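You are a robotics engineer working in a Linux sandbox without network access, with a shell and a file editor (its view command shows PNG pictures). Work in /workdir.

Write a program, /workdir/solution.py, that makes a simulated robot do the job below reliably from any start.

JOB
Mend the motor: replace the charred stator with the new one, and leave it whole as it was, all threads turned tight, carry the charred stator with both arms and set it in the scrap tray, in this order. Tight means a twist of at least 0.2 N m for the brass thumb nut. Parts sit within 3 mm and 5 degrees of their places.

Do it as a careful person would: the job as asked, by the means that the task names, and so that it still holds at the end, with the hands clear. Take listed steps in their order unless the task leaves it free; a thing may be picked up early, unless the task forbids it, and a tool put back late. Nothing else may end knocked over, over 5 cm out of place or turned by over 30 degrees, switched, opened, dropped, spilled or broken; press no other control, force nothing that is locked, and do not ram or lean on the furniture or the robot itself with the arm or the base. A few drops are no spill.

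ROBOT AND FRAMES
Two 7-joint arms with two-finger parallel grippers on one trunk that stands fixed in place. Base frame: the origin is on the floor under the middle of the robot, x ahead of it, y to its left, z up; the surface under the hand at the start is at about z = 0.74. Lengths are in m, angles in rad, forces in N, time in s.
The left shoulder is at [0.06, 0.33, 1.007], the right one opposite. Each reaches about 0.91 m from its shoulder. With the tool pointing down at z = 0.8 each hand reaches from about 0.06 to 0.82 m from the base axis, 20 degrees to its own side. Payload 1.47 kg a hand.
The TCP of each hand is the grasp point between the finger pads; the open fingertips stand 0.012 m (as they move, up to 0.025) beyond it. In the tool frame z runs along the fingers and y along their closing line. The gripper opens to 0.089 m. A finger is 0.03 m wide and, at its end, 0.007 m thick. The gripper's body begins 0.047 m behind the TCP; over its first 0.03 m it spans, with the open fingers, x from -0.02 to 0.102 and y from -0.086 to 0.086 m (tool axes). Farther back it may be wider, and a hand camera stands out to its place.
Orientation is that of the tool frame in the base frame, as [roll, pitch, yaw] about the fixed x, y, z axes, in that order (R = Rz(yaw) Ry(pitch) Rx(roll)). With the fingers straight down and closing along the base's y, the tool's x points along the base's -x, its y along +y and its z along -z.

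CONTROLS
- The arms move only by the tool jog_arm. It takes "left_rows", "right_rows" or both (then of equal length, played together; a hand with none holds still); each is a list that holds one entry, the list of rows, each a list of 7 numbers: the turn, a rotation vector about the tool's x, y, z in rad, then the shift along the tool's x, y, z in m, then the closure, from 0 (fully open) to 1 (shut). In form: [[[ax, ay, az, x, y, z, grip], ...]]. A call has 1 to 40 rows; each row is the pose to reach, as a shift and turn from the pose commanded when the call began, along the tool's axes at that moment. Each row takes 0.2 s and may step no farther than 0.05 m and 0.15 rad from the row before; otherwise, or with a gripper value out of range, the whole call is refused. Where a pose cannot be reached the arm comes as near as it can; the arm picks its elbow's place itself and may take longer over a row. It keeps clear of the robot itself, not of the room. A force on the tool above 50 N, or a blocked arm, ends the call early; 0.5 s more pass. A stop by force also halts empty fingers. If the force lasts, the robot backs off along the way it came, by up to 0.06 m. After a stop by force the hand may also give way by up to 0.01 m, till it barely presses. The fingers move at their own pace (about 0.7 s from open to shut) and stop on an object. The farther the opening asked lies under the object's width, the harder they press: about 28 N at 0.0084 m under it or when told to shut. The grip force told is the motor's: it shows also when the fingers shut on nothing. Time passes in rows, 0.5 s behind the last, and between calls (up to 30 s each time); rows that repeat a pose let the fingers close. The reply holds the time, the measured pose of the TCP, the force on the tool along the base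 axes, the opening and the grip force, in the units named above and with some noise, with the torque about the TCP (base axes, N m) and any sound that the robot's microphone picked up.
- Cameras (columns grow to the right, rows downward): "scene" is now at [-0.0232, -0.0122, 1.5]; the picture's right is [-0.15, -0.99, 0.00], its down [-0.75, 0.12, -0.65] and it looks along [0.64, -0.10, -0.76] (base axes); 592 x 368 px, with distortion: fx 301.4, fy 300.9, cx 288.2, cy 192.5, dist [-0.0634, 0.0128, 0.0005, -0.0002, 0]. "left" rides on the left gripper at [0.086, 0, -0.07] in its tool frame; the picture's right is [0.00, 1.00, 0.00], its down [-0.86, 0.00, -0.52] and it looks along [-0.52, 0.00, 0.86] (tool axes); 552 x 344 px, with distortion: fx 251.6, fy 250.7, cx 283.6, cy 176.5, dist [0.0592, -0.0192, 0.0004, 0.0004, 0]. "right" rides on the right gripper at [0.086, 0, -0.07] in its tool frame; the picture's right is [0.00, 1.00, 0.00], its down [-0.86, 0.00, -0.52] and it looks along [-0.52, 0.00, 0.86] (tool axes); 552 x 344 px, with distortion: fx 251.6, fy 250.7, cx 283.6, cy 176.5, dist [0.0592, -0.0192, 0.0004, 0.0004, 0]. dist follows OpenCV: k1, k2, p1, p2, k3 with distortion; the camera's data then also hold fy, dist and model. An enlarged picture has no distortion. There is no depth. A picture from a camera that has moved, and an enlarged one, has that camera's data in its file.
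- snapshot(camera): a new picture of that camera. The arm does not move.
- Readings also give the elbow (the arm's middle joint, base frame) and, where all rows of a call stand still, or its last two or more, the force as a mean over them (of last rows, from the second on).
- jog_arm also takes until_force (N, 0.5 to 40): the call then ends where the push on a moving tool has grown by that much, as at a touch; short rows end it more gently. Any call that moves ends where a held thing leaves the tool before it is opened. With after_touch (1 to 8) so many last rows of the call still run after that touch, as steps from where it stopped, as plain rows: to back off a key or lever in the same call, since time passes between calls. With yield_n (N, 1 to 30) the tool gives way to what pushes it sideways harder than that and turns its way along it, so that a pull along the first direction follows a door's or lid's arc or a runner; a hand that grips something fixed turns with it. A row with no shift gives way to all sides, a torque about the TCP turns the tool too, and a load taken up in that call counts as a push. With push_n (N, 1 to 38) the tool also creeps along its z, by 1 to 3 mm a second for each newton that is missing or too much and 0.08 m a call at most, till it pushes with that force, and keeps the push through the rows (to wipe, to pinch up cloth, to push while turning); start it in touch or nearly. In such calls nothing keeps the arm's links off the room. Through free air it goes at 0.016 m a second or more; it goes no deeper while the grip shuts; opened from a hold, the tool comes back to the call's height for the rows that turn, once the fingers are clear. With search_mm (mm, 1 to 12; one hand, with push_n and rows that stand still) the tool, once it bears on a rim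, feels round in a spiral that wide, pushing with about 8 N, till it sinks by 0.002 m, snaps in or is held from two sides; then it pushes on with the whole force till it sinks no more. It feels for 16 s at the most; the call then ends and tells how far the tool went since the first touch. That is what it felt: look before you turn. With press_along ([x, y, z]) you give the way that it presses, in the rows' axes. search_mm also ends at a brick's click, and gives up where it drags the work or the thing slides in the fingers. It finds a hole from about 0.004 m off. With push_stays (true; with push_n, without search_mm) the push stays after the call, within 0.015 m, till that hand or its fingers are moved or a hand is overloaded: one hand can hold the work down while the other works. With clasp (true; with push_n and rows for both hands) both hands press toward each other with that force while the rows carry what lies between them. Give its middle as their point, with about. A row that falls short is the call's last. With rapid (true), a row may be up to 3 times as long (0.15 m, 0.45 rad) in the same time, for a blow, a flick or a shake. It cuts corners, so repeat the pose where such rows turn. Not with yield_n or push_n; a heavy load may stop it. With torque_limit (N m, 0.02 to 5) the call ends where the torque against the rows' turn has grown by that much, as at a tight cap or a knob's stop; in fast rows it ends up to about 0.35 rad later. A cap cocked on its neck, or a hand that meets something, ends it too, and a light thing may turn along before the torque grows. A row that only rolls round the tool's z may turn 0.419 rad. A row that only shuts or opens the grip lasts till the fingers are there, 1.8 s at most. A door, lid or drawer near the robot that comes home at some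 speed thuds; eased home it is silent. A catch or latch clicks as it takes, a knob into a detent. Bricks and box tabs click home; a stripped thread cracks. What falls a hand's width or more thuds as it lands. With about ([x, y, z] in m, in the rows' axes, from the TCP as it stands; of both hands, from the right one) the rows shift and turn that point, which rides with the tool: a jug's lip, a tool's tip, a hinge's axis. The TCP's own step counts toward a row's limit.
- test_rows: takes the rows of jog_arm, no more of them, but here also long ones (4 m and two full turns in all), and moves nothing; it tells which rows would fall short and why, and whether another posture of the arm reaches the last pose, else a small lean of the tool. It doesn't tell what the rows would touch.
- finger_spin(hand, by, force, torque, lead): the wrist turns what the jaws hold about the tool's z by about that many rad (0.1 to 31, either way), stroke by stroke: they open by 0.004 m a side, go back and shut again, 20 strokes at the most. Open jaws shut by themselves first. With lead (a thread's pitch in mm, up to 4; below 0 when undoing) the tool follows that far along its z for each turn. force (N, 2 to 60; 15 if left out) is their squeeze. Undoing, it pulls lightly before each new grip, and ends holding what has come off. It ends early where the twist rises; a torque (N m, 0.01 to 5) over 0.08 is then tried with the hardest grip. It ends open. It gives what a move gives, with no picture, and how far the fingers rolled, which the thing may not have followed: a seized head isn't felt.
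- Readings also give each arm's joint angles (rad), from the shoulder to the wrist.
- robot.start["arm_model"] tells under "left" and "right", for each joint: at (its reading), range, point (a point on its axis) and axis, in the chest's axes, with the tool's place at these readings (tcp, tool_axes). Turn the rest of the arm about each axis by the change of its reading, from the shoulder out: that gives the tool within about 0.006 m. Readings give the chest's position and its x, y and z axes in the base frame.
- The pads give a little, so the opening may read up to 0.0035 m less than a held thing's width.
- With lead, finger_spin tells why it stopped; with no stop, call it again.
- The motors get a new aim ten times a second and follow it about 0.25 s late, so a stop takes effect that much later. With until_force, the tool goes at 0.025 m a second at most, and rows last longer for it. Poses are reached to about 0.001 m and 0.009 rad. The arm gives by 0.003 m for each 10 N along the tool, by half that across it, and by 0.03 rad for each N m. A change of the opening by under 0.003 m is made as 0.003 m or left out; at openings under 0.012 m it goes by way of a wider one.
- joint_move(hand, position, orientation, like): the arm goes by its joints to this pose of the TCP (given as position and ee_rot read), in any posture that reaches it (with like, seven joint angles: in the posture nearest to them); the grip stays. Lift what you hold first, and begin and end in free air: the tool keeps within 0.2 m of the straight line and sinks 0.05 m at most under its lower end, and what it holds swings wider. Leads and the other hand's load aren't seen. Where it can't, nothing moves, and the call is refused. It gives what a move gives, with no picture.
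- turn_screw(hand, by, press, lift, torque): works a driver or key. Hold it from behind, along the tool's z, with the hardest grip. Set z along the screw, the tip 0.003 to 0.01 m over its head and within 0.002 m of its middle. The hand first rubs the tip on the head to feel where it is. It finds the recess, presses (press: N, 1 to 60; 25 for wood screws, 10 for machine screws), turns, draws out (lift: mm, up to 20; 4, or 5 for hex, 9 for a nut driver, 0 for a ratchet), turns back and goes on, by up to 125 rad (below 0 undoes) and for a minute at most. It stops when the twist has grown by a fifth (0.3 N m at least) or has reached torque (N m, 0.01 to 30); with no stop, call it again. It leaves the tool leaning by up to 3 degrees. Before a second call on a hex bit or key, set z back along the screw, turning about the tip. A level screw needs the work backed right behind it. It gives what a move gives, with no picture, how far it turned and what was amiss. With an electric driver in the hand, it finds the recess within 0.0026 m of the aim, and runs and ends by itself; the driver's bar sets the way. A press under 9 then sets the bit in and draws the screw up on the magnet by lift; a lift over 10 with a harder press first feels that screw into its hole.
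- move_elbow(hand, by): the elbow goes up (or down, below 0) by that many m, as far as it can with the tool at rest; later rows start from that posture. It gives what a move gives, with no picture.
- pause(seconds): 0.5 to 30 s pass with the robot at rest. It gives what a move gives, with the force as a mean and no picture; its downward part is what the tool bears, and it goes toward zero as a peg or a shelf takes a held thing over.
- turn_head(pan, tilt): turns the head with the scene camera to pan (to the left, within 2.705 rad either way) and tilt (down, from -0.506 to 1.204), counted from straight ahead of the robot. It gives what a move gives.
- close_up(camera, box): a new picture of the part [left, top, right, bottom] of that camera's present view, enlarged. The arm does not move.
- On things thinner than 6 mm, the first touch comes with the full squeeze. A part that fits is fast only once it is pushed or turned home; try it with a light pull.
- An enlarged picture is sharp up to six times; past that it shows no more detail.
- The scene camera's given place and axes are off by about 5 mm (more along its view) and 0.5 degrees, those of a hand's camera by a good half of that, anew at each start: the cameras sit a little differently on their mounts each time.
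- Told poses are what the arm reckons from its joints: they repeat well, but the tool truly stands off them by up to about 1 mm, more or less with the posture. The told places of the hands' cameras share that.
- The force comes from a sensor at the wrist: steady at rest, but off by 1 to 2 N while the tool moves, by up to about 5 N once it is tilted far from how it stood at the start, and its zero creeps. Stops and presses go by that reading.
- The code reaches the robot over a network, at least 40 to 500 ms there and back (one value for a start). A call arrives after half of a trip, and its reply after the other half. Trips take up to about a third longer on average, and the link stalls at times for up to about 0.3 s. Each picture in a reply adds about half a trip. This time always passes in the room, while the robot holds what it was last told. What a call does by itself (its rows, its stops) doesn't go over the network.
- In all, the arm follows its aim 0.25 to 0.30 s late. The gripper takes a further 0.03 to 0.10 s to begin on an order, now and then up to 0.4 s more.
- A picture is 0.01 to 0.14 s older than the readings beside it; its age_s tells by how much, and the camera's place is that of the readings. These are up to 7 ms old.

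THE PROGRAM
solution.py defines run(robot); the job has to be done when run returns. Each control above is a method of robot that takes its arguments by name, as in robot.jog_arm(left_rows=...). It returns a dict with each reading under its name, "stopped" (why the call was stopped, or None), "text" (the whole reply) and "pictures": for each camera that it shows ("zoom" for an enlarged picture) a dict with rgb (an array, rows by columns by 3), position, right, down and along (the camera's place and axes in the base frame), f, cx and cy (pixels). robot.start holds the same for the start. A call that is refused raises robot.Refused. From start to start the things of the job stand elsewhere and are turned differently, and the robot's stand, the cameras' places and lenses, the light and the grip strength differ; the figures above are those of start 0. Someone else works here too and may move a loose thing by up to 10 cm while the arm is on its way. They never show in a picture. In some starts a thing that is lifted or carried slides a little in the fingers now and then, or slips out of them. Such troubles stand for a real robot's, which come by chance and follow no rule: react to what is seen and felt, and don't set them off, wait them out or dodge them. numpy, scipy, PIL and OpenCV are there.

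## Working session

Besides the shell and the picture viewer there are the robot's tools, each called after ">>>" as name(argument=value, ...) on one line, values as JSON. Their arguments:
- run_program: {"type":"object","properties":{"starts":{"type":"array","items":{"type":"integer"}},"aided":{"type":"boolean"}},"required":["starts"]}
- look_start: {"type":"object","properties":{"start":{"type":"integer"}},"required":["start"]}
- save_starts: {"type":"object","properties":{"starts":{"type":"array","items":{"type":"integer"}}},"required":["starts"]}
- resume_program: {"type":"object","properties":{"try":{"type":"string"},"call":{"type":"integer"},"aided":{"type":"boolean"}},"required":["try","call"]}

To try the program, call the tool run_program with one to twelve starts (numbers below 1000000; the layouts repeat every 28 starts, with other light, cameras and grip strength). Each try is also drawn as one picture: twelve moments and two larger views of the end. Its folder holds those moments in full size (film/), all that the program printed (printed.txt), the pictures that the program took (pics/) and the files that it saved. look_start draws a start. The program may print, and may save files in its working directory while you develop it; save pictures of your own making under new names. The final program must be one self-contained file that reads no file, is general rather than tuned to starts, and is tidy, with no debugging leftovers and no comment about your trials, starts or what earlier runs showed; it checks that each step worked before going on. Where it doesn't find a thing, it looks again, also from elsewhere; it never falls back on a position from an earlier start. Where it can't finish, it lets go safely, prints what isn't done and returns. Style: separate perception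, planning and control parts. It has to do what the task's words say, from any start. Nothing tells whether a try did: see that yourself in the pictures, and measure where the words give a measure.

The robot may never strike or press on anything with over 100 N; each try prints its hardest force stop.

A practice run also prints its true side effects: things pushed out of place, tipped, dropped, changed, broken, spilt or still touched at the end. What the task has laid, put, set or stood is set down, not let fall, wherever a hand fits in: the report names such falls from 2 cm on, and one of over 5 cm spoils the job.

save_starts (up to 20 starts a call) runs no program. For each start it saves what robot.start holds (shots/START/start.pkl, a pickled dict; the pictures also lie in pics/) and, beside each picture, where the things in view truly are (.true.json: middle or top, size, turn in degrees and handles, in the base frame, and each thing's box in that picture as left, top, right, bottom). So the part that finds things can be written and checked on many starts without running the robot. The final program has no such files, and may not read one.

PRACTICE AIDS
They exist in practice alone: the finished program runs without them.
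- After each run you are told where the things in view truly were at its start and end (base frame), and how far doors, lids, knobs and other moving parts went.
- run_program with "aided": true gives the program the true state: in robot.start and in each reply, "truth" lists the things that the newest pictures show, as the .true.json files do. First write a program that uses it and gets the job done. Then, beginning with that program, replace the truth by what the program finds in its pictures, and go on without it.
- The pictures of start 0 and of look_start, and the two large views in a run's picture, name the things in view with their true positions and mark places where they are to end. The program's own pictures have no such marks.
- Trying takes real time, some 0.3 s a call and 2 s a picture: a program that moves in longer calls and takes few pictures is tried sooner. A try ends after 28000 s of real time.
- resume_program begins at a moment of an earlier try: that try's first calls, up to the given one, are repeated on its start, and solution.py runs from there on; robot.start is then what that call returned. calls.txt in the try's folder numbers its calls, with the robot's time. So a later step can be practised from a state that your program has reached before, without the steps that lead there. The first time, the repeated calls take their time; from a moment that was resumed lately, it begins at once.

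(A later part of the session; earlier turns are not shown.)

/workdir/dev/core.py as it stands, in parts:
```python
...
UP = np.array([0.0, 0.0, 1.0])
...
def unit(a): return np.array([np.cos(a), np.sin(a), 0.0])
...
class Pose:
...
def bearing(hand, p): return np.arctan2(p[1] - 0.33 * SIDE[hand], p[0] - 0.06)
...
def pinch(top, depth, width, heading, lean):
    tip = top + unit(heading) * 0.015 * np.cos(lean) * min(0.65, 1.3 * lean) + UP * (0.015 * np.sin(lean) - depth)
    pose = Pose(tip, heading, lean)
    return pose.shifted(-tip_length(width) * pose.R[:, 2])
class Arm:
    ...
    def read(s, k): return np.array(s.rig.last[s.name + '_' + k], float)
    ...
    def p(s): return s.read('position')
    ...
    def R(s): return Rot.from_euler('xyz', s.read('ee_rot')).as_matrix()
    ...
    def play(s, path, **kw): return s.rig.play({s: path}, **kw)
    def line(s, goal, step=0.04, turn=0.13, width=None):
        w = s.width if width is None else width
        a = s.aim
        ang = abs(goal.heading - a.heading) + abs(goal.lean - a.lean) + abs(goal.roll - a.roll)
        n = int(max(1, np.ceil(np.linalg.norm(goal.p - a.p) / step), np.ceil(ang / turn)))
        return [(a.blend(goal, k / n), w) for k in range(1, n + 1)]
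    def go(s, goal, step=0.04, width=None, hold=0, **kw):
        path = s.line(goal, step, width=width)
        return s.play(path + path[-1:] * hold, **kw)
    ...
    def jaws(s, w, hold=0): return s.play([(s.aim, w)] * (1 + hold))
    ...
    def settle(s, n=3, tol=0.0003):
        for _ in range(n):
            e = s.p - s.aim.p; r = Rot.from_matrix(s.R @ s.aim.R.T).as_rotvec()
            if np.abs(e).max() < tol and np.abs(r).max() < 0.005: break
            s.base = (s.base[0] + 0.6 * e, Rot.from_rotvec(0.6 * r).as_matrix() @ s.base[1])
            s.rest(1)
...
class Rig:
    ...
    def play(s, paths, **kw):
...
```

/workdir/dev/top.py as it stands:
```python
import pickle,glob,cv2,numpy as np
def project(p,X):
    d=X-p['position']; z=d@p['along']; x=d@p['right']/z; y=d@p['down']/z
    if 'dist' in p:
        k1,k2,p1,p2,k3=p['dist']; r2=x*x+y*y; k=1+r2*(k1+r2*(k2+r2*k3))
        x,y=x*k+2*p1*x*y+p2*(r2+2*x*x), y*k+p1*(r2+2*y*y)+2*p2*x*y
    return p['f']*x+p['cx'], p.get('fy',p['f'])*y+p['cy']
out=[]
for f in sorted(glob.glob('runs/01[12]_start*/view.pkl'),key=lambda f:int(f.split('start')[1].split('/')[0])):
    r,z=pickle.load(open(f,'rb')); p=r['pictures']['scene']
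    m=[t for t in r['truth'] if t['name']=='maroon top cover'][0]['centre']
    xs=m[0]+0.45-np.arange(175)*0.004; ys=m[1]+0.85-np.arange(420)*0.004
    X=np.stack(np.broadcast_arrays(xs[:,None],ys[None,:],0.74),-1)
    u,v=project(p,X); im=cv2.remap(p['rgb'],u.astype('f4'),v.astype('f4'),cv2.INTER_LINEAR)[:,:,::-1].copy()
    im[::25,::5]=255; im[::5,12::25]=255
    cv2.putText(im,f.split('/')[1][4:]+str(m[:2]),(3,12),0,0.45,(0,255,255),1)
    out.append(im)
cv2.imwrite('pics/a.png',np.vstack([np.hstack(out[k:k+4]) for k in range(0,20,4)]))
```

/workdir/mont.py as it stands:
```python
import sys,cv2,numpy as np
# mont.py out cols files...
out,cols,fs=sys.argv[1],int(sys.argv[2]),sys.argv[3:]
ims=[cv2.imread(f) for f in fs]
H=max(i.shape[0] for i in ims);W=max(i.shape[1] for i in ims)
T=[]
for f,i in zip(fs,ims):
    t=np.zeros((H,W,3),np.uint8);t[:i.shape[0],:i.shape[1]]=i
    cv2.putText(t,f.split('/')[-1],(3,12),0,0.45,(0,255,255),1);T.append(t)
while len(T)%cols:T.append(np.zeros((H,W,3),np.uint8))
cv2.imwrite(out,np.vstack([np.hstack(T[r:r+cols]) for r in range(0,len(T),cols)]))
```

>>> run_program(starts=[7], aided=true)

```text
start 7: the program ran to its end; ended at 151 s after 113 calls; force stops 0; side effects: none; picture: runs/017_start7/film.png
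truly, at the start (base frame, m): new stator middle [0.648, -0.247, 0.814], turned -73.0 degrees; maroon top cover middle [0.705, -0.03, 0.811], turned -90.0 degrees; brass thumb nut middle [0.793, -0.03, 0.811], turned -90.0 degrees; brass thumb nut middle [0.661, 0.046, 0.811], turned -90.0 degrees; brass thumb nut middle [0.661, -0.106, 0.811], turned -90.0 degrees; charred stator middle [0.705, -0.03, 0.805], turned -90.0 degrees; scrap top [0.734, 0.317, 0.744], turned -103.0 degrees; round stator block middle [0.648, -0.247, 0.755], turned -73.0 degrees; maroon motor housing middle [0.705, -0.03, 0.775], turned -90.0 degrees
truly, at the end (base frame, m): new stator middle [0.648, -0.247, 0.814], turned -73.0 degrees; top ball bearing middle [0.705, -0.03, 0.804], turned -90.0 degrees; maroon top cover middle [0.705, -0.03, 0.811], turned -90.0 degrees; brass thumb nut middle [0.792, -0.031, 0.811], turned -104.0 degrees; brass thumb nut middle [0.662, 0.046, 0.811], turned -90.0 degrees; brass thumb nut middle [0.66, -0.106, 0.811], turned -112.0 degrees; charred stator middle [0.705, -0.03, 0.805], turned -90.0 degrees; scrap top [0.734, 0.317, 0.744], turned -103.0 degrees; maroon motor housing middle [0.705, -0.03, 0.775], turned -90.0 degrees; round stator block middle [0.648, -0.247, 0.755], turned -73.0 degrees; motor leaflet middle [0.927, -0.161, 0.873], turned -90.0 degrees; round stator block middle [0.778, -0.448, 0.755], turned -71.0 degrees; scrap tray middle [0.734, 0.317, 0.757], turned -103.0 degrees
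0.65 0.05 {'torque_limit': 0.2} 0.35 stopped in row 10 (right hand): the torque grew by the amount asked; the commanded pose is now the measured one [-0.03 -0.02 -0.16] [ 0.  -0.2  0.3] (-101.0, [0.792, -0.03, 0.811])
0.65 0.05 {'torque_limit': 0.24} 0.24 stopped in row 12 (right hand): the torque grew by the amount asked; the commanded pose is now the measured one [-0.03 -0.04 -0.1 ] [-0.2 -0.2 -0.2] (-104.0, [0.792, -0.03, 0.811])
0.65 0.14 {'torque_limit': 0.28} -0.8 None [-0.02 -0.05  0.1 ] [ 2.2 -0.9  0. ] (-105.0, [0.792, -0.03, 0.811])
0.65 0.14 {} -0.8 None [-0.09  0.04  0.01] [-3. -1.  0.] (-106.0, [0.792, -0.03, 0.811])
0.65 0.27 {'rapid': True} -0.8 None [0.07 0.01 0.07] [ 2.  -1.1 -0.1] (-107.0, [0.792, -0.03, 0.811])
0.65 0.41 {'rapid': True} -0.8 None [-0.02 -0.01  0.04] [-1.3 -2.7 -2.1] (-108.0, [0.792, -0.031, 0.811])
0.65 0.41 {'rapid': True} -0.8 None [-0.06 -0.1   0.06] [ 1.6 -1.7 -0.1] (-108.0, [0.792, -0.031, 0.811])
  undo 0.82 [0.06 0.04 0.04] -108.0
  undo 0.86 [-0.06 -0.15 -0.09] -108.0
  undo 0.9 [-0.02 -0.   -0.1 ] -108.0
  undo 0.94 [-0.02  0.08 -0.06] -107.0
  undo 0.98 [-0.01 -0.04 -0.16] -105.0
0 0.05 {'torque_limit': 0.2} 0.44 stopped in row 8 (right hand): the torque grew by the amount asked; the commanded pose is now the measured one [-0.04  0.03 -0.12] [0.2 0.5 0. ] (-99.0, [0.66, -0.105, 0.811])
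0 0.05 {'torque_limit': 0.24} 0.35 stopped in row 10 (right hand): the torque grew by the amount asked; the commanded pose is now the measured one [ 0.01 -0.01 -0.17] [-0.2  1.   0.1] (-102.0, [0.66, -0.105, 0.811])
0 0.14 {'torque_limit': 0.28} 0.3 stopped in row 6 (right hand): the torque grew by the amount asked; the commanded pose is now the measured one [-0.02 -0.04 -0.13] [-0.1  0.4  0.4] (-106.0, [0.66, -0.106, 0.811])
0 0.14 {} -0.8 None [ 0.01 -0.05  0.1 ] [-1.   2.6  0.4] (-111.0, [0.66, -0.106, 0.811])
0 0.27 {'rapid': True} -0.8 None [-0.04 -0.01  0.12] [1.5 2.9 0. ] (-113.0, [0.66, -0.106, 0.811])
0 0.41 {'rapid': True} -0.8 None [0.05 0.01 0.09] [0.5 2.3 0.4] (-113.0, [0.661, -0.106, 0.811])
0 0.41 {'rapid': True} -0.8 None [-0.02  0.02  0.12] [0.3 2.1 0.3] (-114.0, [0.661, -0.106, 0.811])
  undo 0.82 [-0.03  0.08 -0.04] -114.0
  undo 0.86 [-0.04 -0.08 -0.09] -113.0
  undo 0.9 [ 0.02 -0.04 -0.09] -113.0
  undo 0.94 [ 0.04 -0.04 -0.06] -112.0
  undo 0.98 [-0.02 -0.04 -0.04] -112.0
```

```bash
cd /workdir && cat > dev/f5.py <<'E'
def run(robot):
    g=Rig(robot); a=g.right; m=np.array([0.605,-0.08,0])
    g.play({a:a.line(Pose([0.5,-0.2,1.0],0.3)),g.left:g.left.line(Pose([0.42,0.36,1.0],0.0))})
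    top=m+0.088*unit(-2.0944)+0.825*UP; az=bearing('right',top); lean=0
    P=lambda h,dz=0:pinch(top+dz*UP,0.018,0.0245,h,lean)
    def yaw():
        r=robot.snapshot(camera='right'); t=min((t for t in r['truth'] if 'nut' in t['name']),key=lambda t:np.linalg.norm(t['centre']-top)); return t['yaw']
    a.go(P(az,0.08),width=0.04); a.go(P(az),0.02); a.settle(); a.jaws(0)
    D=[]
    for hs in (np.arange(0.05,0.41,0.05),np.arange(0.35,-1.5,-0.03),np.arange(-1.45,-0.6,0.05)):
        for k,h in enumerate(hs):
            a.go(P(az+h)); y=yaw() if k%3==0 else None
            D.append((h,a.read('moment')[2],y,a.read('gripper_width'),(Rot.from_matrix(a.R@a.aim.R.T).as_rotvec())[2]))
    pickle.dump(D,open('D.pkl','wb'))
E
cat dev/core.py dev/f5.py > solution.py
```

```text
(no output)
```

>>> run_program(starts=[0], aided=true)

```text
start 0: the program ran to its end; ended at 125 s after 124 calls; force stops 0; side effects: mr nut is still touched; picture: runs/018_start0/film.png
truly, at the start (base frame, m): new stator middle [0.578, -0.356, 0.814], turned -82.0 degrees; maroon top cover middle [0.605, -0.08, 0.811], turned -90.0 degrees; brass thumb nut middle [0.693, -0.08, 0.811], turned -90.0 degrees; brass thumb nut middle [0.561, -0.004, 0.811], turned -90.0 degrees; brass thumb nut middle [0.561, -0.156, 0.811], turned -90.0 degrees; charred stator middle [0.605, -0.08, 0.805], turned -90.0 degrees; scrap top [0.59, 0.205, 0.744], turned -94.0 degrees; scrap tray middle [0.59, 0.205, 0.757], turned -94.0 degrees; maroon motor housing middle [0.605, -0.08, 0.775], turned -90.0 degrees; round stator block middle [0.578, -0.356, 0.755], turned -82.0 degrees
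truly, at the end (base frame, m): new stator middle [0.578, -0.356, 0.814], turned -82.0 degrees; maroon top cover middle [0.605, -0.08, 0.811], turned -90.0 degrees; brass thumb nut middle [0.692, -0.08, 0.811], turned -90.0 degrees; brass thumb nut middle [0.561, -0.004, 0.811], turned -90.0 degrees; brass thumb nut middle [0.561, -0.156, 0.811], turned -93.0 degrees; charred stator middle [0.605, -0.08, 0.805], turned -90.0 degrees; scrap top [0.59, 0.205, 0.744], turned -94.0 degrees; maroon motor housing middle [0.605, -0.08, 0.775], turned -90.0 degrees; round stator block middle [0.578, -0.356, 0.755], turned -82.0 degrees; motor leaflet middle [0.829, -0.18, 0.873], turned -90.0 degrees; scrap tray middle [0.59, 0.205, 0.757], turned -94.0 degrees; round stator block middle [0.669, -0.533, 0.755], turned -105.0 degrees
```

```bash
cd /workdir && python3 - <<'E'
import pickle
D=pickle.load(open('runs/018_start0/D.pkl','rb'))
print(' | '.join(f"{h:.2f} {m:.2f} {'' if y is None else int(y)} {w*1000:.1f}" for h,m,y,w,r in D))
E
```

```text
0.05 -0.05 -87 23.6 | 0.10 -0.04  23.6 | 0.15 -0.03  23.6 | 0.20 -0.01 -78 23.6 | 0.25 -0.01  23.6 | 0.30 0.00  23.6 | 0.35 -0.01 -70 23.6 | 0.40 0.02  23.6 | 0.35 0.03 -70 23.6 | 0.32 0.03  23.6 | 0.29 0.04  23.6 | 0.26 0.03 -75 23.6 | 0.23 0.04  23.6 | 0.20 0.03  23.6 | 0.17 0.04 -80 23.6 | 0.14 0.05  23.6 | 0.11 0.05  23.6 | 0.08 0.05 -85 23.6 | 0.05 0.05  23.6 | 0.02 0.08  23.6 | -0.01 0.07 -90 23.6 | -0.04 0.09  23.6 | -0.07 0.12  23.6 | -0.10 0.15 -95 23.6 | -0.13 0.13  23.6 | -0.16 0.20  23.6 | -0.19 0.14 -100 23.6 | -0.22 0.17  23.6 | -0.25 0.19  23.6 | -0.28 0.21 -104 23.6 | -0.31 0.30  23.6 | -0.34 0.24  23.6 | -0.37 0.31 -108 23.6 | -0.40 0.33  23.6 | -0.43 0.34  23.9 | -0.46 0.40 -112 23.9 | -0.49 0.36  23.9 | -0.52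 0.38  23.9 | -0.55 0.44 -116 23.9 | -0.58 0.43  23.9 | -0.61 0.35  24.5 | -0.64 0.31 -118 24.5 | -0.67 0.29  24.5 | -0.70 0.30  24.5 | -0.73 0.26 -119 24.8 | -0.76 0.23  24.8 | -0.79 0.25  24.8 | -0.82 0.25 -119 24.8 | -0.85 0.20  24.8 | -0.88 0.17  24.8 | -0.91 0.16 -120 24.8 | -0.94 0.15  24.8 | -0.97 0.11  24.8 | -1.00 0.11 -120 24.5 | -1.03 0.11  24.5 | -1.06 0.07  24.5 | -1.09 0.02 -120 23.9 | -1.12 0.12  23.9 | -1.15 0.20  23.6 | -1.18 0.29 -120 23.6 | -1.21 0.31  23.6 | -1.24 0.37  23.9 | -1.27 0.36 -121 23.9 | -1.30 0.33  24.5 | -1.33 0.31  24.5 | -1.36 0.29 -122 24.5 | -1.39 0.28  24.5 | -1.42 0.26  24.8 | -1.45 0.28 -122 24.8 | -1.48 0.25  24.8 | -1.45 -0.16 -122 24.8 | -1.40 -0.10  24.8 | -1.35 -0.07  24.5 | -1.30 -0.02 -122 23.9 | -1.25 -0.14  23.9 | -1.20 -0.22  23.6 | -1.15 -0.34 -121 23.9 | -1.10 -0.33  23.9 | -1.05 -0.23  23.9 | -1.00 -0.28 -114 23.9 | -0.95 -0.32  23.9 | -0.90 -0.21  23.9 | -0.85 -0.24 -105 23.9 | -0.80 -0.14  23.9 | -0.75 -0.15  23.9 | -0.70 -0.11 -96 23.9 | -0.65 -0.10  23.9
```

```bash
cd /workdir
ls runs/006_start0/pics/*.png | tail -12; python3 mont.py pics/a.png 3 $(ls runs/006_start0/pics/*.png | tail -5) $(ls runs/007_start0/pics/{179,184,187,195,201,202,204,205,207,208}*.png); cat runs/007_start0/pics/202_zoom.json runs/007_start0/pics/201_right.json
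```

```text
runs/006_start0/pics/000_left.png
runs/006_start0/pics/000_right.png
runs/006_start0/pics/000_scene.png
runs/006_start0/pics/036_right.png
runs/006_start0/pics/065_right.png
runs/006_start0/pics/073_right.png
runs/006_start0/pics/081_right.png
runs/006_start0/pics/124_right.png
runs/006_start0/pics/131_right.png
runs/006_start0/pics/172_right.png
runs/006_start0/pics/178_right.png
{"position": [0.4935, -0.0799, 1.0396], "right": [0.004, 1.0, -0.0036], "down": [0.8554, -0.0016, 0.5179], "along": [0.5179, -0.0051, -0.8554], "f": 489.5, "cx": 273.5, "cy": 281.1, "age_s": 0.106}{"position": [0.4936, -0.0799, 1.0397], "right": [0.0043, 1.0, -0.0037], "down": [0.8554, -0.0018, 0.518], "along": [0.518, -0.0053, -0.8554], "f": 251.6, "cx": 283.6, "cy": 176.5, "fy": 250.7, "dist": [0.0592, -0.0192, 0.0004, 0.0004, 0], "model": "radial", "age_s": 0.085}
```

View /workdir/pics/a.png

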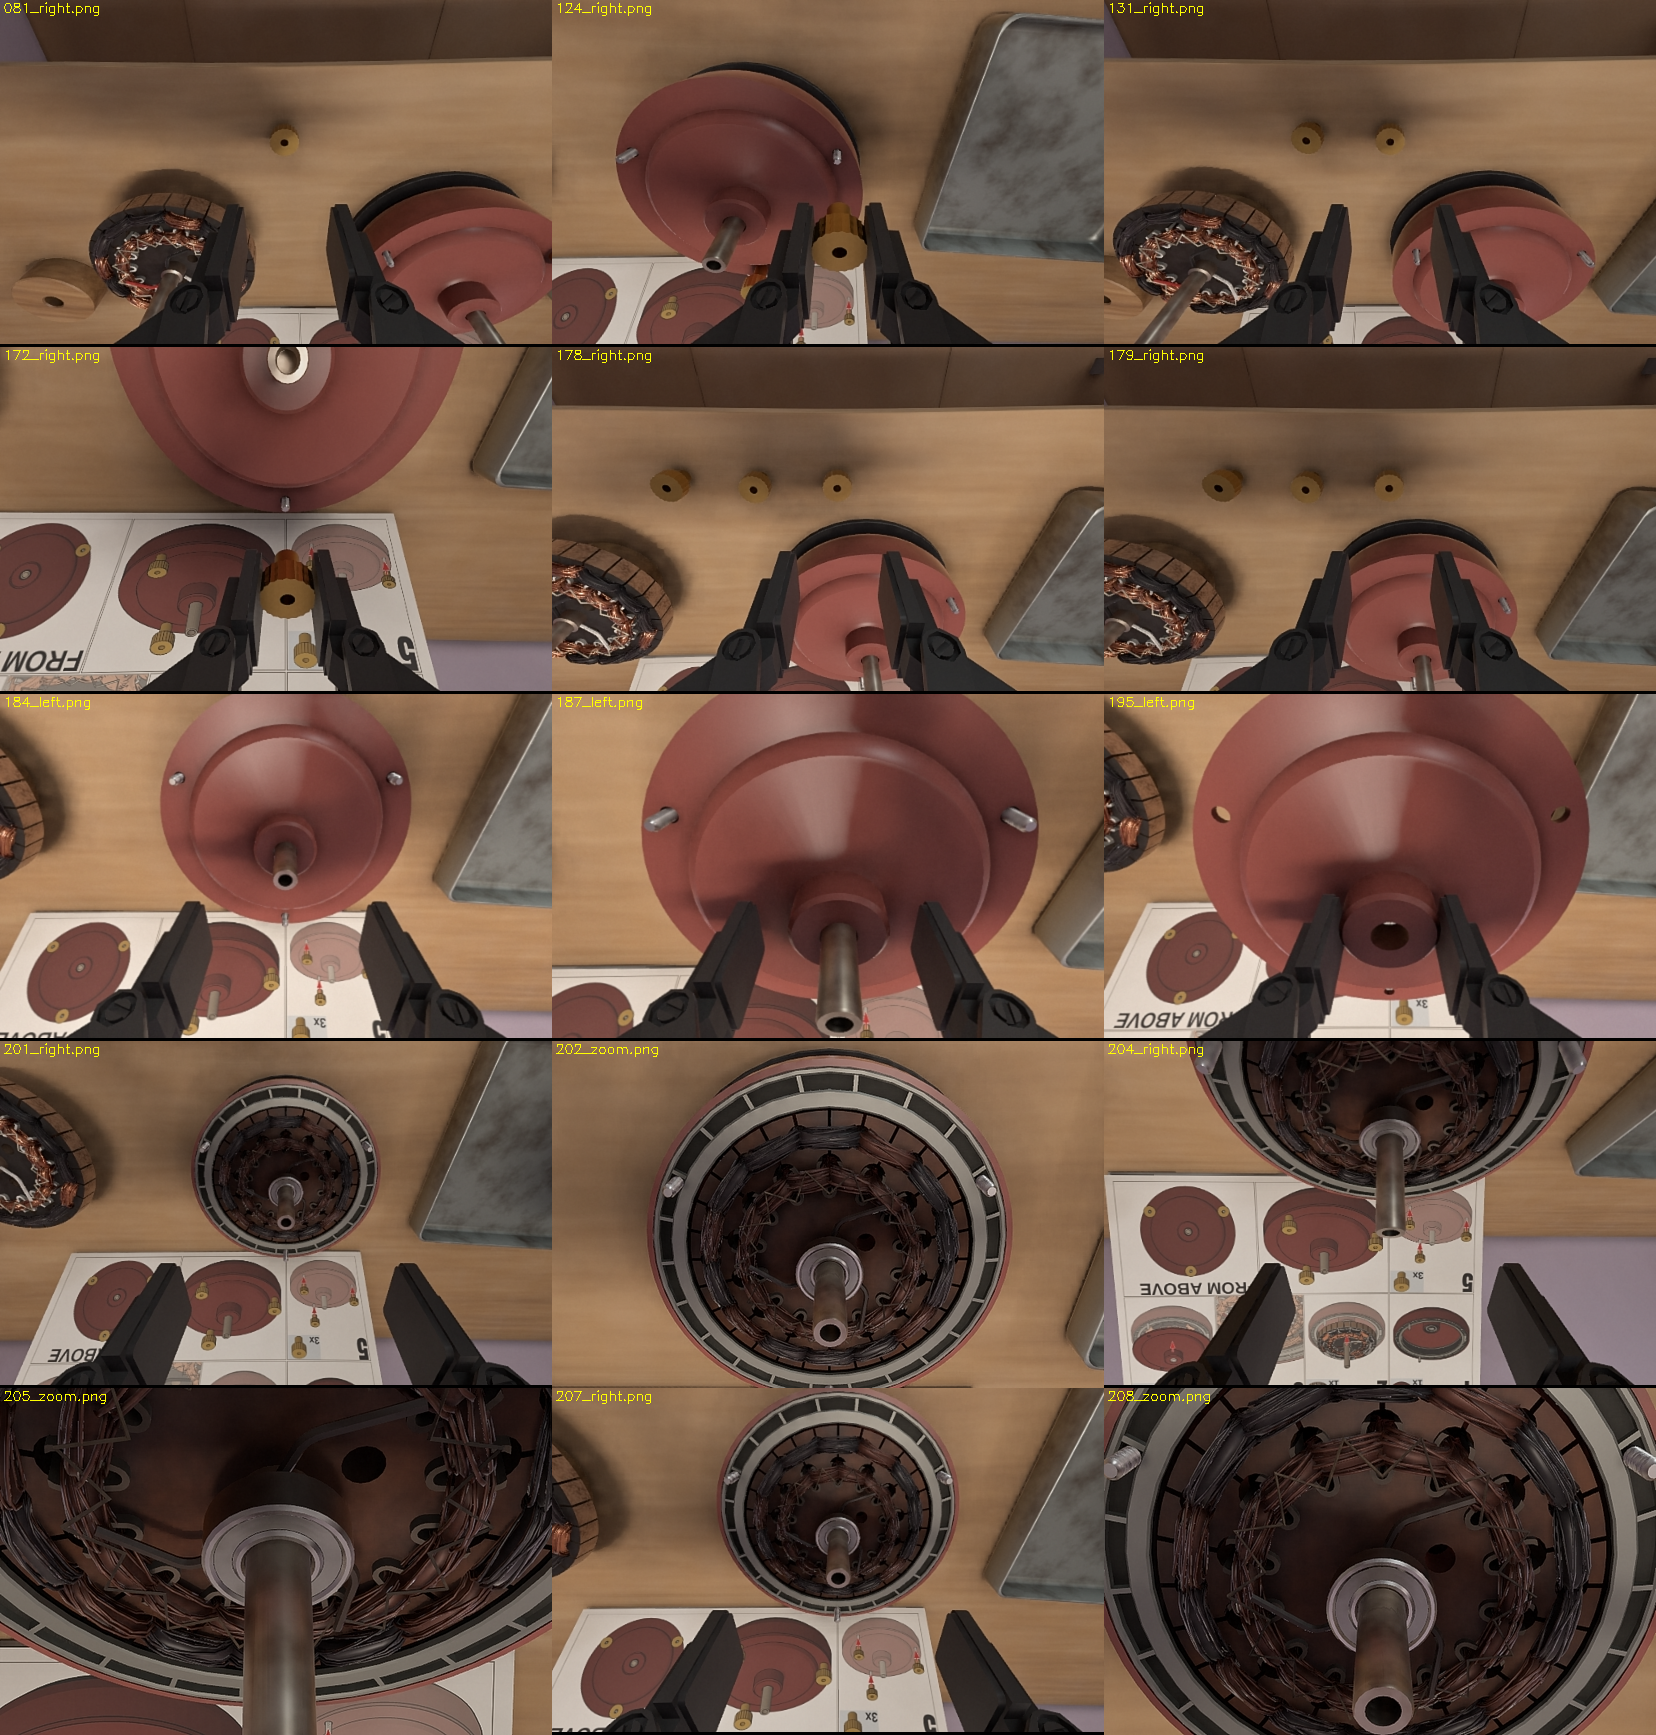

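```bash
cd /workdir && mkdir -p src && cat > src/00_head.py <<'E'
"""Mend the fan motor: swap its charred stator for the new one and scrap the charred one.

The file has four parts: perception (pictures to places), planning (places to poses), control
(poses to robot calls) and the job, which runs the steps in their order and checks each one.
Lengths are in m, angles in rad, forces in N; places are in the robot's base frame.
"""
from dataclasses import dataclass

import cv2
import numpy as np
from scipy.optimize import least_squares
from scipy.spatial.transform import Rotation

UP = np.array([0.0, 0.0, 1.0])

# Sizes of the things; heights are above the floor where a name ends in _Z.
TABLE_Z = 0.74
MOTOR_RADIUS = 0.098
RIM_Z, FLANGE_Z, STUD_Z, NUT_Z, HUB_Z, SHAFT_Z = 0.793, 0.797, 0.811, 0.825, 0.829, 0.865
STUD_CIRCLE = 0.088
STATOR_RADIUS, SHAFT_LENGTH, BLOCK_LIFT = 0.076, 0.12, 0.014
TRAY_HALF, TRAY_RIM_Z, TRAY_FLOOR_Z = 0.11, 0.775, 0.744


class Trouble(Exception):
    """A step that could not be done."""


def unit(angle):
    """The level unit vector with this bearing."""
    return np.array([np.cos(angle), np.sin(angle), 0.0])


def wrap(angle, period=2 * np.pi):
    return (angle + period / 2) % period - period / 2


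def at_height(point, z):
    return np.array([point[0], point[1], z])


def apart(a, b):
    """The level distance between two points."""
    return float(np.hypot(a[0] - b[0], a[1] - b[1]))
E
cat > dev/t_prof.py <<'E'
import pickle,glob,cv2,numpy as np,sys
sys.path.insert(0,'dev')
exec(open('dev/top.py').read().split('out=[]')[0])
L=pickle.load(open('dev/layouts.pkl','rb'))
for f in sorted(glob.glob('runs/01[12]_start*/view.pkl'),key=lambda f:int(f.split('start')[1].split('/')[0])):
    s=int(f.split('start')[1].split('/')[0]); r,z=pickle.load(open(f,'rb')); p=r['pictures']['scene']; l=L[s]; m=l['m']
    def S(x,y,zz):
        X=np.stack(np.broadcast_arrays(np.array(x)[:,None],np.array(y)[None,:],zz),-1); u,v=project(p,X)
        return np.log(cv2.remap(p['rgb'],u.astype('f4'),v.astype('f4'),cv2.INTER_LINEAR).astype(float)+4)
    def C(c,z,r=0.05):
        I=np.median(S(c[0]+np.linspace(-r,r,9),c[1]+np.linspace(-r,r,9),z).reshape(-1,3),0); return np.array([I.mean(),I[0]-I[1],I[1]-I[2]])
    w=C((m[0]-0.15,m[1]+0.1),0.74,0.02)
    prof=np.median(S(m[0]-np.arange(0.16,0.27,0.008),m[1]+np.linspace(-0.3,0.3,40),0.74).mean(-1),1)-w[0]
    o=lambda v:' '.join(f'{x:5.2f}' for x in v)
    print(s,o(w),'|',o(C(m,0.8)-w),'|',o(C(l['t'],0.745)-w),'|',o(C(l['n'],0.8,0.04)-w),'|',o(C((m[0]+0.14,m[1]-0.12),0.75,0.01)-w),'|',' '.join(str(int(-x*10)) for x in prof))
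E
python3 dev/t_prof.py
```

```text
0  4.94  0.24  0.28 | -0.41  0.34 -0.15 | -0.14 -0.19 -0.24 | -0.78 -0.04 -0.12 |  0.18 -0.15 -0.17 | 0 0 0 0 2 5 11 12 12 11 11 11 11 11
1  4.96  0.21  0.32 | -0.42  0.35 -0.17 | -0.21 -0.18 -0.25 | -0.71  0.10 -0.07 |  0.29 -0.16 -0.22 | 0 0 0 0 0 0 4 6 11 10 10 11 10 10
2  4.88  0.22  0.24 | -0.45  0.33 -0.16 | -0.20 -0.19 -0.25 | -0.73  0.03 -0.08 |  0.28 -0.16 -0.21 | 0 0 0 0 0 2 3 9 9 9 9 9 9 9
3  4.99  0.22  0.28 | -0.43  0.35 -0.17 | -0.21 -0.17 -0.25 | -0.90  0.11 -0.11 |  0.22 -0.13 -0.21 | 0 0 0 0 0 5 5 10 10 10 10 10 10 10
4  4.86  0.24  0.29 | -0.45  0.33 -0.17 | -0.22 -0.20 -0.26 | -0.70  0.02 -0.13 |  0.28 -0.15 -0.22 | 0 0 0 0 0 0 3 7 10 10 10 10 10 9
5  4.83  0.22  0.29 | -0.44  0.35 -0.18 | -0.26 -0.18 -0.27 | -0.63  0.04 -0.15 |  0.27 -0.16 -0.22 | 0 0 0 0 0 3 4 9 9 9 9 9 9 9
6  5.11  0.18  0.21 | -0.39  0.34 -0.16 | -0.17 -0.18 -0.23 | -0.78  0.09 -0.12 |  0.23 -0.14 -0.19 | 0 0 0 0 0 3 5 12 11 11 11 11 11 11
7  4.90  0.19  0.27 | -0.39  0.32 -0.17 | -0.22 -0.19 -0.25 | -0.66  0.03 -0.11 | -0.64  0.17 -0.21 | 0 0 0 0 0 0 1 2 9 10 10 10 10 10
8  4.87  0.21  0.26 | -0.42  0.34 -0.14 | -0.31 -0.19 -0.22 | -0.85  0.13 -0.11 |  0.29 -0.16 -0.21 | 0 0 0 0 0 4 5 12 11 11 11 11 11 11
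9  4.83  0.22  0.27 | -0.43  0.32 -0.18 | -0.08 -0.21 -0.26 | -0.59  0.02 -0.09 |  0.35 -0.18 -0.22 | 0 0 0 0 0 0 2 4 10 10 10 10 10 10
10  4.95  0.18  0.26 | -0.44  0.35 -0.17 | -0.26 -0.17 -0.26 | -0.75  0.09 -0.11 |  0.25 -0.14 -0.21 | 0 0 0 0 0 4 6 10 10 10 10 10 10 10
13  4.77  0.25  0.34 | -0.44  0.34 -0.16 | -0.22 -0.19 -0.26 | -0.71  0.05 -0.12 |  0.28 -0.17 -0.23 | 0 0 0 0 0 2 2 10 10 10 10 10 10 10
14  4.97  0.17  0.26 | -0.43  0.34 -0.16 | -0.25 -0.18 -0.24 | -0.71  0.08 -0.13 |  0.12 -0.15 -0.19 | 0 0 0 0 5 7 12 11 11 11 11 11 11 11
15  5.09  0.17  0.21 | -0.43  0.33 -0.16 | -0.21 -0.17 -0.25 | -0.81  0.07 -0.21 |  0.26 -0.15 -0.21 | 0 0 0 0 0 2 5 8 11 10 10 10 10 10
17  4.87  0.22  0.31 | -0.44  0.34 -0.17 | -0.19 -0.19 -0.26 | -0.61  0.07 -0.17 |  0.24 -0.15 -0.21 | 0 0 0 0 0 3 3 10 10 10 10 10 10 10
18  4.99  0.21  0.24 | -0.42  0.33 -0.15 | -0.23 -0.18 -0.24 | -0.82  0.08 -0.14 | -0.12 -0.02 -0.05 | 0 0 0 0 4 5 11 11 11 11 11 11 11 11
20  4.90  0.17  0.25 | -0.41  0.34 -0.17 | -0.27 -0.19 -0.26 | -0.77  0.13 -0.10 |  0.20 -0.14 -0.22 | 0 0 0 0 0 3 5 12 12 12 12 12 12 12
23  4.80  0.27  0.34 | -0.45  0.34 -0.16 | -0.27 -0.19 -0.26 | -0.71  0.06 -0.09 |  0.27 -0.16 -0.23 | 0 0 0 0 0 4 4 10 11 11 10 11 10 10
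24  5.06  0.21  0.28 | -0.44  0.32 -0.18 | -0.15 -0.20 -0.26 | -0.58  0.03 -0.13 | -0.27 -0.07 -0.21 | 0 0 0 0 0 0 0 2 6 10 9 9 9 9
27  4.83  0.22  0.28 | -0.43  0.35 -0.17 | -0.18 -0.19 -0.26 | -0.81  0.06 -0.12 |  0.19 -0.14 -0.24 | 0 0 0 0 0 1 5 9 11 11 10 11 10 10
```

```bash
cd /workdir && cat > src/10_see.py <<'E'


# ------------------------------------------------------------------------------------------------
# Perception
# ------------------------------------------------------------------------------------------------

# Tones (log brightness, redness, yellowness) less those of the table's wood, and their spreads.
MAROON = (-0.43, 0.34, -0.165), (0.35, 0.14, 0.10)
ZINC = (-0.22, -0.19, -0.25), (0.30, 0.08, 0.08)
WINDINGS = (-0.90, 0.00, -0.15), (0.50, 0.30, 0.25)
WOOD = (0.0, 0.0, 0.0), (0.35, 0.08, 0.08)

# Round things as level circles: radius, height above the thing's top, and whether the picture
# turns brighter (1), darker (-1) or either (0) outward across the circle.
SHAFT_END = ((0.0045, 0.0, 1), (0.0075, 0.0, 0))
NUT = ((0.0030, 0.0, 1), (0.0120, 0.0, 0))
BEARING = ((0.0075, 0.0, 0), (0.0105, 0.0, 0), (0.0150, 0.0, 0), (0.0170, 0.0, 0))
COVER = ((MOTOR_RADIUS, FLANGE_Z - HUB_Z, 0), (0.0225, 0.0, 0))
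HOUSING = ((MOTOR_RADIUS, 0.0, 0),)
STATOR = ((STATOR_RADIUS, -0.08, 0),)


class View:
    """A picture with its camera; mount corrects the told place (3) and axes (3) of the camera."""

    def __init__(self, picture, mount=np.zeros(6)):
        self.picture = picture
        told = np.array([picture["right"], picture["down"], picture["along"]], float).T
        self.position = np.array(picture["position"], float) + told @ mount[:3]
        self.axes = told @ Rotation.from_rotvec(mount[3:]).as_matrix()

    def project(self, points):
        local = (np.asarray(points) - self.position) @ self.axes
        depth = np.maximum(local[..., 2], 1e-3)
        x, y = np.clip(local[..., 0] / depth, -1.6, 1.6), np.clip(local[..., 1] / depth, -1.6, 1.6)
        k1, k2, p1, p2, k3 = self.picture.get("dist", (0, 0, 0, 0, 0))
        r2 = x * x + y * y
        k = 1 + r2 * (k1 + r2 * (k2 + r2 * k3))
        u = x * k + 2 * p1 * x * y + p2 * (r2 + 2 * x * x)
        v = y * k + p1 * (r2 + 2 * y * y) + 2 * p2 * x * y
        f = self.picture["f"]
        return np.stack([f * u + self.picture["cx"],
                         self.picture.get("fy", f) * v + self.picture["cy"]], -1)

    def shows(self, points, margin=2):
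        pixels = self.project(points)
        size = np.array(self.picture["rgb"].shape[1::-1])
        return np.all((pixels >= margin) & (pixels <= size - 1 - margin), -1)

    def colours(self, points):
        """The colours at a two-dimensional array of points."""
        pixels = self.project(points).astype(np.float32)
        rgb = np.asarray(self.picture["rgb"], np.float32)
        return np.maximum(cv2.remap(rgb, pixels, None, cv2.INTER_CUBIC, None, cv2.BORDER_REPLICATE), 0)

    def tones(self, points):
        logs = np.log(self.colours(points) + 4)
        return np.stack([logs.mean(-1), logs[..., 0] - logs[..., 1], logs[..., 1] - logs[..., 2]], -1)

    def pixel_size(self, point):
        return float((point - self.position) @ self.axes[:, 2]) / self.picture["f"]


def level_grid(centre, half, step):
    """A square of level points round the centre; its first index runs along x."""
    ticks = np.arange(-int(half / step), int(half / step) + 1) * step
    return centre + np.stack(np.broadcast_arrays(ticks[:, None], ticks[None, :], 0.0), -1)


def mean_under(image, kernel):
    kernel = np.asarray(kernel, np.float32)
    return cv2.filter2D(image.astype(np.float32), -1, kernel / np.abs(kernel).sum(),
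                        borderType=cv2.BORDER_CONSTANT)


def likeness(tones, wood, kind):
    return np.exp(-0.5 * (((tones - wood - kind[0]) / kind[1]) ** 2).sum(-1))


def peak(score):
    return np.unravel_index(np.argmax(score), score.shape)


class Survey:
    """The table as the head sees it, good to about a centimetre."""

    STEP = 0.004

    def __init__(self, view):
        self.view = view
        self.grid = level_grid(np.array([0.65, -0.05, TABLE_Z]), 0.8, self.STEP)
        self.shown = view.shows(self.grid) & (np.abs(self.grid[..., 0] - 0.68) < 0.36)
        self.tones = view.tones(self.grid)
        tones = self.tones[self.shown & (np.abs(self.grid[..., 1]) < 0.5)]
        tones = tones[tones[:, 2] > np.median(tones[:, 2])]
        self.wood = np.median(tones[tones[:, 0] > np.median(tones[:, 0])], 0)
        self.bare = likeness(self.tones, self.wood, WOOD) * self.shown
        self.around = level_grid(np.zeros(3), 0.2, self.STEP)

    def _layer(self, z, kind):
        return likeness(self.view.tones(self.grid + (z - TABLE_Z) * UP), self.wood, kind) * self.shown

    def _disc(self, z, kind, radius, allowed=True):
        """The best disc of this kind that has bare wood before and beside it."""
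        distance = np.linalg.norm(self.around, axis=-1)
        before = (np.abs(distance - radius - 0.03) < 0.015) & (self.around[..., 0] < 0)
        score = (mean_under(self._layer(z, kind), distance < radius)
                 * np.sqrt(np.maximum(mean_under(self.bare, before), 0)) * allowed)
        best = peak(score)
        return self.grid[best].copy() if score[best] > 0.25 else None

    def motor(self):
        return self._disc(0.80, MAROON, MOTOR_RADIUS)

    def stator(self, others):
        """A stator that stands free, apart from the other things."""
        allowed = np.all([np.linalg.norm((self.grid - o)[..., :2], axis=-1) > 0.14 for o in others], 0)
        return self._disc(0.79, WINDINGS, STATOR_RADIUS, allowed)

    def tray(self):
        """The tray's middle and yaw; the cover may lie in it."""
        zinc, inside = self._layer(0.76, ZINC), self._layer(0.76, MAROON)
        found = []
        for yaw in np.radians(np.arange(-45, 45, 5)):
            size = np.maximum(np.abs(self.around @ unit(yaw)), np.abs(self.around @ unit(yaw + np.pi / 2)))
            score = (mean_under(zinc, size < TRAY_HALF)
                     + 0.7 * mean_under(inside, np.linalg.norm(self.around, axis=-1) < MOTOR_RADIUS))
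            corners = (size < TRAY_HALF) & (np.linalg.norm(self.around, axis=-1) > TRAY_HALF)
            score *= mean_under(zinc, corners) * mean_under(self.bare, np.abs(size - TRAY_HALF - 0.02) < 0.01)
            found.append((score.max(), yaw, self.grid[peak(score)].copy()))
        score, yaw, middle = max(found, key=lambda f: f[0])
        return (middle, yaw) if score > 0.05 else None

    def front_edge(self, motor):
        """How far the table reaches from the motor's middle toward the robot."""
        reach = np.arange(MOTOR_RADIUS + 0.04, 0.4, 0.002)
        across = np.linspace(-0.3, 0.3, 61)
        points = motor + np.stack(np.broadcast_arrays(-reach[:, None], across[None, :], 0.0), -1)
        brightness = np.percentile(self.view.tones(points)[..., 0], 70, axis=1)
        darker = np.flatnonzero(brightness < np.maximum.accumulate(brightness) - 0.16)
        return reach[darker[0] if len(darker) else -1]


def ring_scores(view, rings, grid, step):
    """For each point of a level grid, how well the rings round it lie on edges (up to 1)."""
    middle = grid[len(grid) // 2, len(grid) // 2]
    faint = 0.02 * step / view.pixel_size(middle)
    total = 0.0
    for radius, rise, sign in rings:
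        pad = int(radius / step) + 3
        plane = level_grid(middle + rise * UP, (len(grid) // 2 + pad + 0.5) * step, step)
        tones = cv2.GaussianBlur(view.tones(plane), (0, 0), 0.8) * view.shows(plane)[..., None]
        gx, gy = np.gradient(tones, axis=(0, 1)) * cv2.erode(view.shows(plane).astype(np.uint8), None)[..., None]
        offsets = level_grid(np.zeros(3), (pad + 0.5) * step, step)
        band = np.maximum(1 - np.abs(np.linalg.norm(offsets, axis=-1) - radius) / step, 0)
        angle = np.arctan2(offsets[..., 1], offsets[..., 0])
        if sign:
            size = sign * np.sqrt(gx[..., 0] ** 2 + gy[..., 0] ** 2 + 4 * faint ** 2)
            parts = (gx[..., 0] / size, np.cos(angle)), (gy[..., 0] / size, np.sin(angle))
        else:
            size = (gx ** 2 + gy ** 2).sum(-1) + faint ** 2
            parts = (((gx ** 2 - gy ** 2).sum(-1) / size, np.cos(2 * angle)),
                     (2 * (gx * gy).sum(-1) / size, np.sin(2 * angle)))
        for field, wave in parts:
            total = total + mean_under(field, band * wave)[pad:-pad, pad:-pad] * np.abs(band * wave).sum() / band.sum()
    return total / len(rings)


def edge_offsets(view, points, normals, sign, width):
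    """How far along each normal the nearest strong edge lies, and how strong it is."""
    ticks = np.linspace(-width, width, 25)
    samples = points[:, None] + ticks[None, :, None] * normals[:, None]
    slope = np.gradient(cv2.GaussianBlur(view.colours(samples), (7, 1), 1.5), axis=1)
    strength = np.maximum(sign * slope.mean(-1), 0) if sign else np.linalg.norm(slope, axis=-1) / 1.7
    best = np.argmax(strength * np.exp(-(ticks / width) ** 2), 1)
    top = strength[np.arange(len(points)), best]
    near = np.maximum(strength - 0.6 * top[:, None], 0) * (np.abs(np.arange(25) - best[:, None]) <= 5) + 1e-9
    return near @ ticks / near.sum(1), top / (top + 1.5) * view.shows(points, 4)


def robust_solve(matrix, values, weights, priors, scale):
    """Least squares that drops outliers; priors are the spreads of the unknowns about zero."""
    trust = weights
    for _ in range(6):
        normal = matrix.T @ (matrix * trust[:, None]) + np.diag((scale / np.asarray(priors)) ** 2)
        solution = np.linalg.solve(normal, matrix.T @ (values * trust))
        trust = weights / (1 + ((values - matrix @ solution) / scale) ** 2) ** 2
    return solution


def fit_rings(view, rings, centre, z_spread=1e-5):
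    """Move the centre till the rings lie on the picture's edges to a fraction of a pixel."""
    centre = np.array(centre, float)
    for _ in range(3):
        pixel, rows, values, weights = view.pixel_size(centre), [], [], []
        for index, (radius, rise, sign) in enumerate(rings):
            count = int(np.clip(2 * np.pi * radius / pixel, 36, 240))
            normals = np.array([unit(a) for a in np.arange(count) * 2 * np.pi / count])
            points = centre + rise * UP + radius * normals
            offsets, strength = edge_offsets(view, points, normals, sign, min(3 * pixel, 0.7 * radius))
            rays = points - view.position
            rows.append(np.c_[normals[:, :2], -(rays * normals).sum(1) / rays[:, 2],
                              np.tile(np.eye(len(rings))[index], (count, 1))])
            values.append(offsets)
            weights.append(strength)
        centre += robust_solve(np.vstack(rows), np.concatenate(values), np.concatenate(weights),
                               [0.01, 0.01, z_spread] + [0.0002] * len(rings), 0.5 * pixel)[:3]
    return centre


def find_rings(view, rings, guess, span, least=0.3):
    """The top's centre of a round thing within span of the guess, or None."""
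    if not view.shows(guess, -150):
        return None
    step = max(0.7 * view.pixel_size(guess), min(r[0] for r in rings) / 60)
    grid = level_grid(guess, span, step)
    scores = ring_scores(view, rings, grid, step)
    best = peak(scores)
    SCORES.append(float(scores[best]))
    return fit_rings(view, rings, grid[best]) if scores[best] > least else None
SCORES=[]
E
cat > dev/lib.py <<'E'
import pickle,glob,json,sys,time
exec(open('src/00_head.py').read()); exec(open('src/10_see.py').read())
np.set_printoptions(precision=4,suppress=True,linewidth=200)
def load(f):
    f=glob.glob(f+'*.png')[0] if not f.endswith('.png') else f
    p=json.load(open(f[:-4]+'.json')); p['rgb']=cv2.imread(f)[:,:,::-1].copy(); return p
def draw(view,rings,c,half=0.02,size=200):
    step=2*half/size
    im=view.colours(level_grid(np.array(c,float),half+1e-6,step))[:size,:size,::-1].clip(0,255).astype(np.uint8).copy()
    for r,dz,s in rings:
        for a in np.arange(0,6.28,0.2):
            X=c+dz*UP+r*unit(a); d=X-view.position; Y=view.position+d*(c[2]-view.position[2])/d[2]
            i,j=np.round((Y-c)[:2]/step+size/2).astype(int)
            if 0<=i<size and 0<=j<size: im[i,j]=(0,255,0)
    return im
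def sheet(ims,cols,out='pics/a.png'):
    ims=list(ims)
    while len(ims)%cols: ims.append(np.zeros_like(ims[0]))
    cv2.imwrite(out,np.vstack([np.hstack(ims[k:k+cols]) for k in range(0,len(ims),cols)]))
E
cat > dev/t_survey.py <<'E'
exec(open('dev/lib.py').read())
L=pickle.load(open('dev/layouts.pkl','rb'))
for f in sorted(glob.glob('runs/01[12]_start*/view.pkl'),key=lambda f:int(f.split('start')[1].split('/')[0])):
    s=int(f.split('start')[1].split('/')[0]); r,z=pickle.load(open(f,'rb')); l=L[s]; t0=time.time()
    S=Survey(View(r['pictures']['scene'])); m=S.motor(); t=S.tray(); n=S.stator([m,t[0]])
    e=lambda a,b:np.round((a[:2]-b[:2])*1000).astype(int)
    print(s,e(m,l['m']),e(n,l['n']),e(t[0],l['t']),round(np.degrees(wrap(t[1]-np.radians(l['t'][2]),np.pi/2))),round(S.front_edge(m),3),round(time.time()-t0,1))
E
python3 dev/t_survey.py
```

```text
0 [ 5 -2] [ 12 -10] [20  5] 4 0.196 0.5
1 [-5  4] [ 8 -2] [10 12] 1 0.198 0.5
2 [-5  8] [9 2] [12 10] 0 0.194 0.5
3 [ 1 12] [-28  18] [17 15] 0 0.196 0.5
4 [-13   2] [ 3 -3] [-8  0] 0 0.19 0.5
5 [-1 -2] [ 6 -8] [27  6] -1 0.198 0.5
6 [-3 -4] [  8 -10] [14  5] 1 0.196 0.5
7 [-19   8] [-6  9] [12 13] -2 0.19 0.5
8 [-5 12] [ 6 13] [ 6 15] 1 0.194 0.5
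9 [-15   4] [2 2] [5 0] -1 0.19 0.5
10 [ 1 -6] [ 15 -11] [18 -7] -2 0.196 0.5
13 [-9 12] [ 4 10] [13 14] 0 0.192 0.5
14 [7 4] [17  1] [30 12] -1 0.194 0.5
15 [-7 18] [ 2 15] [12 14] -2 0.194 0.5
17 [-3 12] [-29  12] [18 12] 2 0.196 0.5
18 [13 -6] [ 18 -15] [30  4] -2 0.2 0.5
20 [-1 -2] [ 9 -8] [11 13] 4 0.198 0.5
23 [-3  6] [6 3] [ 8 11] 0 0.194 0.5
24 [-23   6] [ 0 -1] [0 3] 1 0.19 0.5
27 [-5  0] [-39   7] [14  1] -1 0.196 0.5
```

```bash
cd /workdir && cat > dev/t_ring.py <<'E'
exec(open('dev/lib.py').read())
m=np.array([0.605,-0.08,0]); m7=np.array([0.701,-0.031,0]); Z=lambda p,z:at_height(p,z)
C=[('runs/007_start0/pics/184',SHAFT_END,Z(m,0.865)),('runs/007_start0/pics/201',SHAFT_END,Z(m,0.865)),('runs/007_start0/pics/204',SHAFT_END,Z(m,0.865)),
('runs/007_start0/pics/207',SHAFT_END,Z(m,0.865)),('runs/006_start0/pics/172',SHAFT_END,Z(m,0.865)),('runs/013_start7/pics/047',SHAFT_END,np.array([0.648,-0.247,0.874])),
('runs/008_start0/pics/256',SHAFT_END,np.array([0.578,-0.356,0.964])),('runs/008_start0/pics/224',SHAFT_END,np.array([0.578,-0.356,0.874]))]
for k in ('022','025','029','032'):
    C.append(('runs/013_start7/pics/'+k,SHAFT_END,Z(m7,0.865)))
    for a in (0,2.094,-2.094): C.append(('runs/013_start7/pics/'+k,NUT,Z(m7+0.088*unit(a),0.825)))
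C+=[('runs/014_start7/pics/004',NUT,np.array([0.793,-0.03,0.825])),('runs/015_start7/pics/226',NUT,np.array([0.791,-0.034,0.825])),('runs/008_start0/pics/224',BEARING,np.array([0.4597,-0.3995,0.751])),
('runs/008_start0/pics/216',BEARING,np.array([0.605,-0.08,0.900])),('runs/008_start0/pics/247',BEARING,Z(m,0.765)),('runs/008_start0/pics/248',BEARING,Z(m,0.765)),('runs/007_start0/pics/208',BEARING,Z(m,0.81)),('runs/008_start0/pics/217',BEARING,np.array([0.605,-0.08,0.900]))]
ims=[]
for f,R,g in C:
    v=View(load(f)); t0=time.time(); c=find_rings(v,R,g,0.015,least=0)
    print(f[5:],np.round((c-g)*1000,1),round(SCORES[-1],2),round(time.time()-t0,2)); ims.append(draw(v,R,c))
sheet(ims,8)
E
python3 dev/t_ring.py
```

```text
007_start0/pics/184 [-4.2  0.  -0. ] 0.97 0.02
007_start0/pics/201 [-1.1  0.6 -0. ] 0.97 0.01
007_start0/pics/204 [-1.4  1.1 -0. ] 0.72 0.01
007_start0/pics/207 [-0.6  1.  -0. ] 0.95 0.01
006_start0/pics/172 [-1.1  1.2 -0. ] 0.59 0.02
013_start7/pics/047 [ 1.9 -4.2 -0. ] 0.82 0.01
008_start0/pics/256 [-2.4  0.7 -0. ] 0.71 0.02
008_start0/pics/224 [-0.2  0.8 -0. ] 0.92 0.01
013_start7/pics/022 [ 3.8 -3.4 -0. ] 0.96 0.01
013_start7/pics/022 [ 2.9 -6.9  0. ] 0.91 0.01
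013_start7/pics/022 [ 6.7 -2.   0. ] 0.93 0.01
013_start7/pics/022 [ 0.9 -1.3  0. ] 0.91 0.01
013_start7/pics/025 [-0.7 -5.2 -0. ] 0.9 0.01
013_start7/pics/025 [-1.5 -8.3  0. ] 0.94 0.01
013_start7/pics/025 [ 2.2 -3.8  0. ] 0.84 0.02
013_start7/pics/025 [-3.6 -2.8  0. ] 0.85 0.01
013_start7/pics/029 [-3.8 -1.5 -0. ] 0.89 0.01
013_start7/pics/029 [-4.1 -4.7  0. ] 0.93 0.01
013_start7/pics/029 [-0.9  0.   0. ] 0.93 0.01
013_start7/pics/029 [-6.3  0.8  0. ] 0.89 0.01
013_start7/pics/032 [-0.8  2.6 -0. ] 0.98 0.01
013_start7/pics/032 [-1.2 -0.8  0. ] 0.92 0.02
013_start7/pics/032 [2.5 3.8 0. ] 0.94 0.01
013_start7/pics/032 [-3.3  4.6  0. ] 0.93 0.01
014_start7/pics/004 [-3.1  2.2  0. ] 0.82 0.01
015_start7/pics/226 [-3.5 -1.1  0. ] 0.75 0.01
008_start0/pics/224 [-2.8  0.5 -0. ] 0.72 0.02
008_start0/pics/216 [-1.8  0.7  0. ] 0.74 0.05
008_start0/pics/247 [-1.  -0.6  0. ] 0.76 0.02
008_start0/pics/248 [-0.4 -0.4 -0. ] 0.85 0.05
007_start0/pics/208 [-1.4  1.   0. ] 0.52 0.1
008_start0/pics/217 [-1.1  0.8  0. ] 0.64 0.33
```

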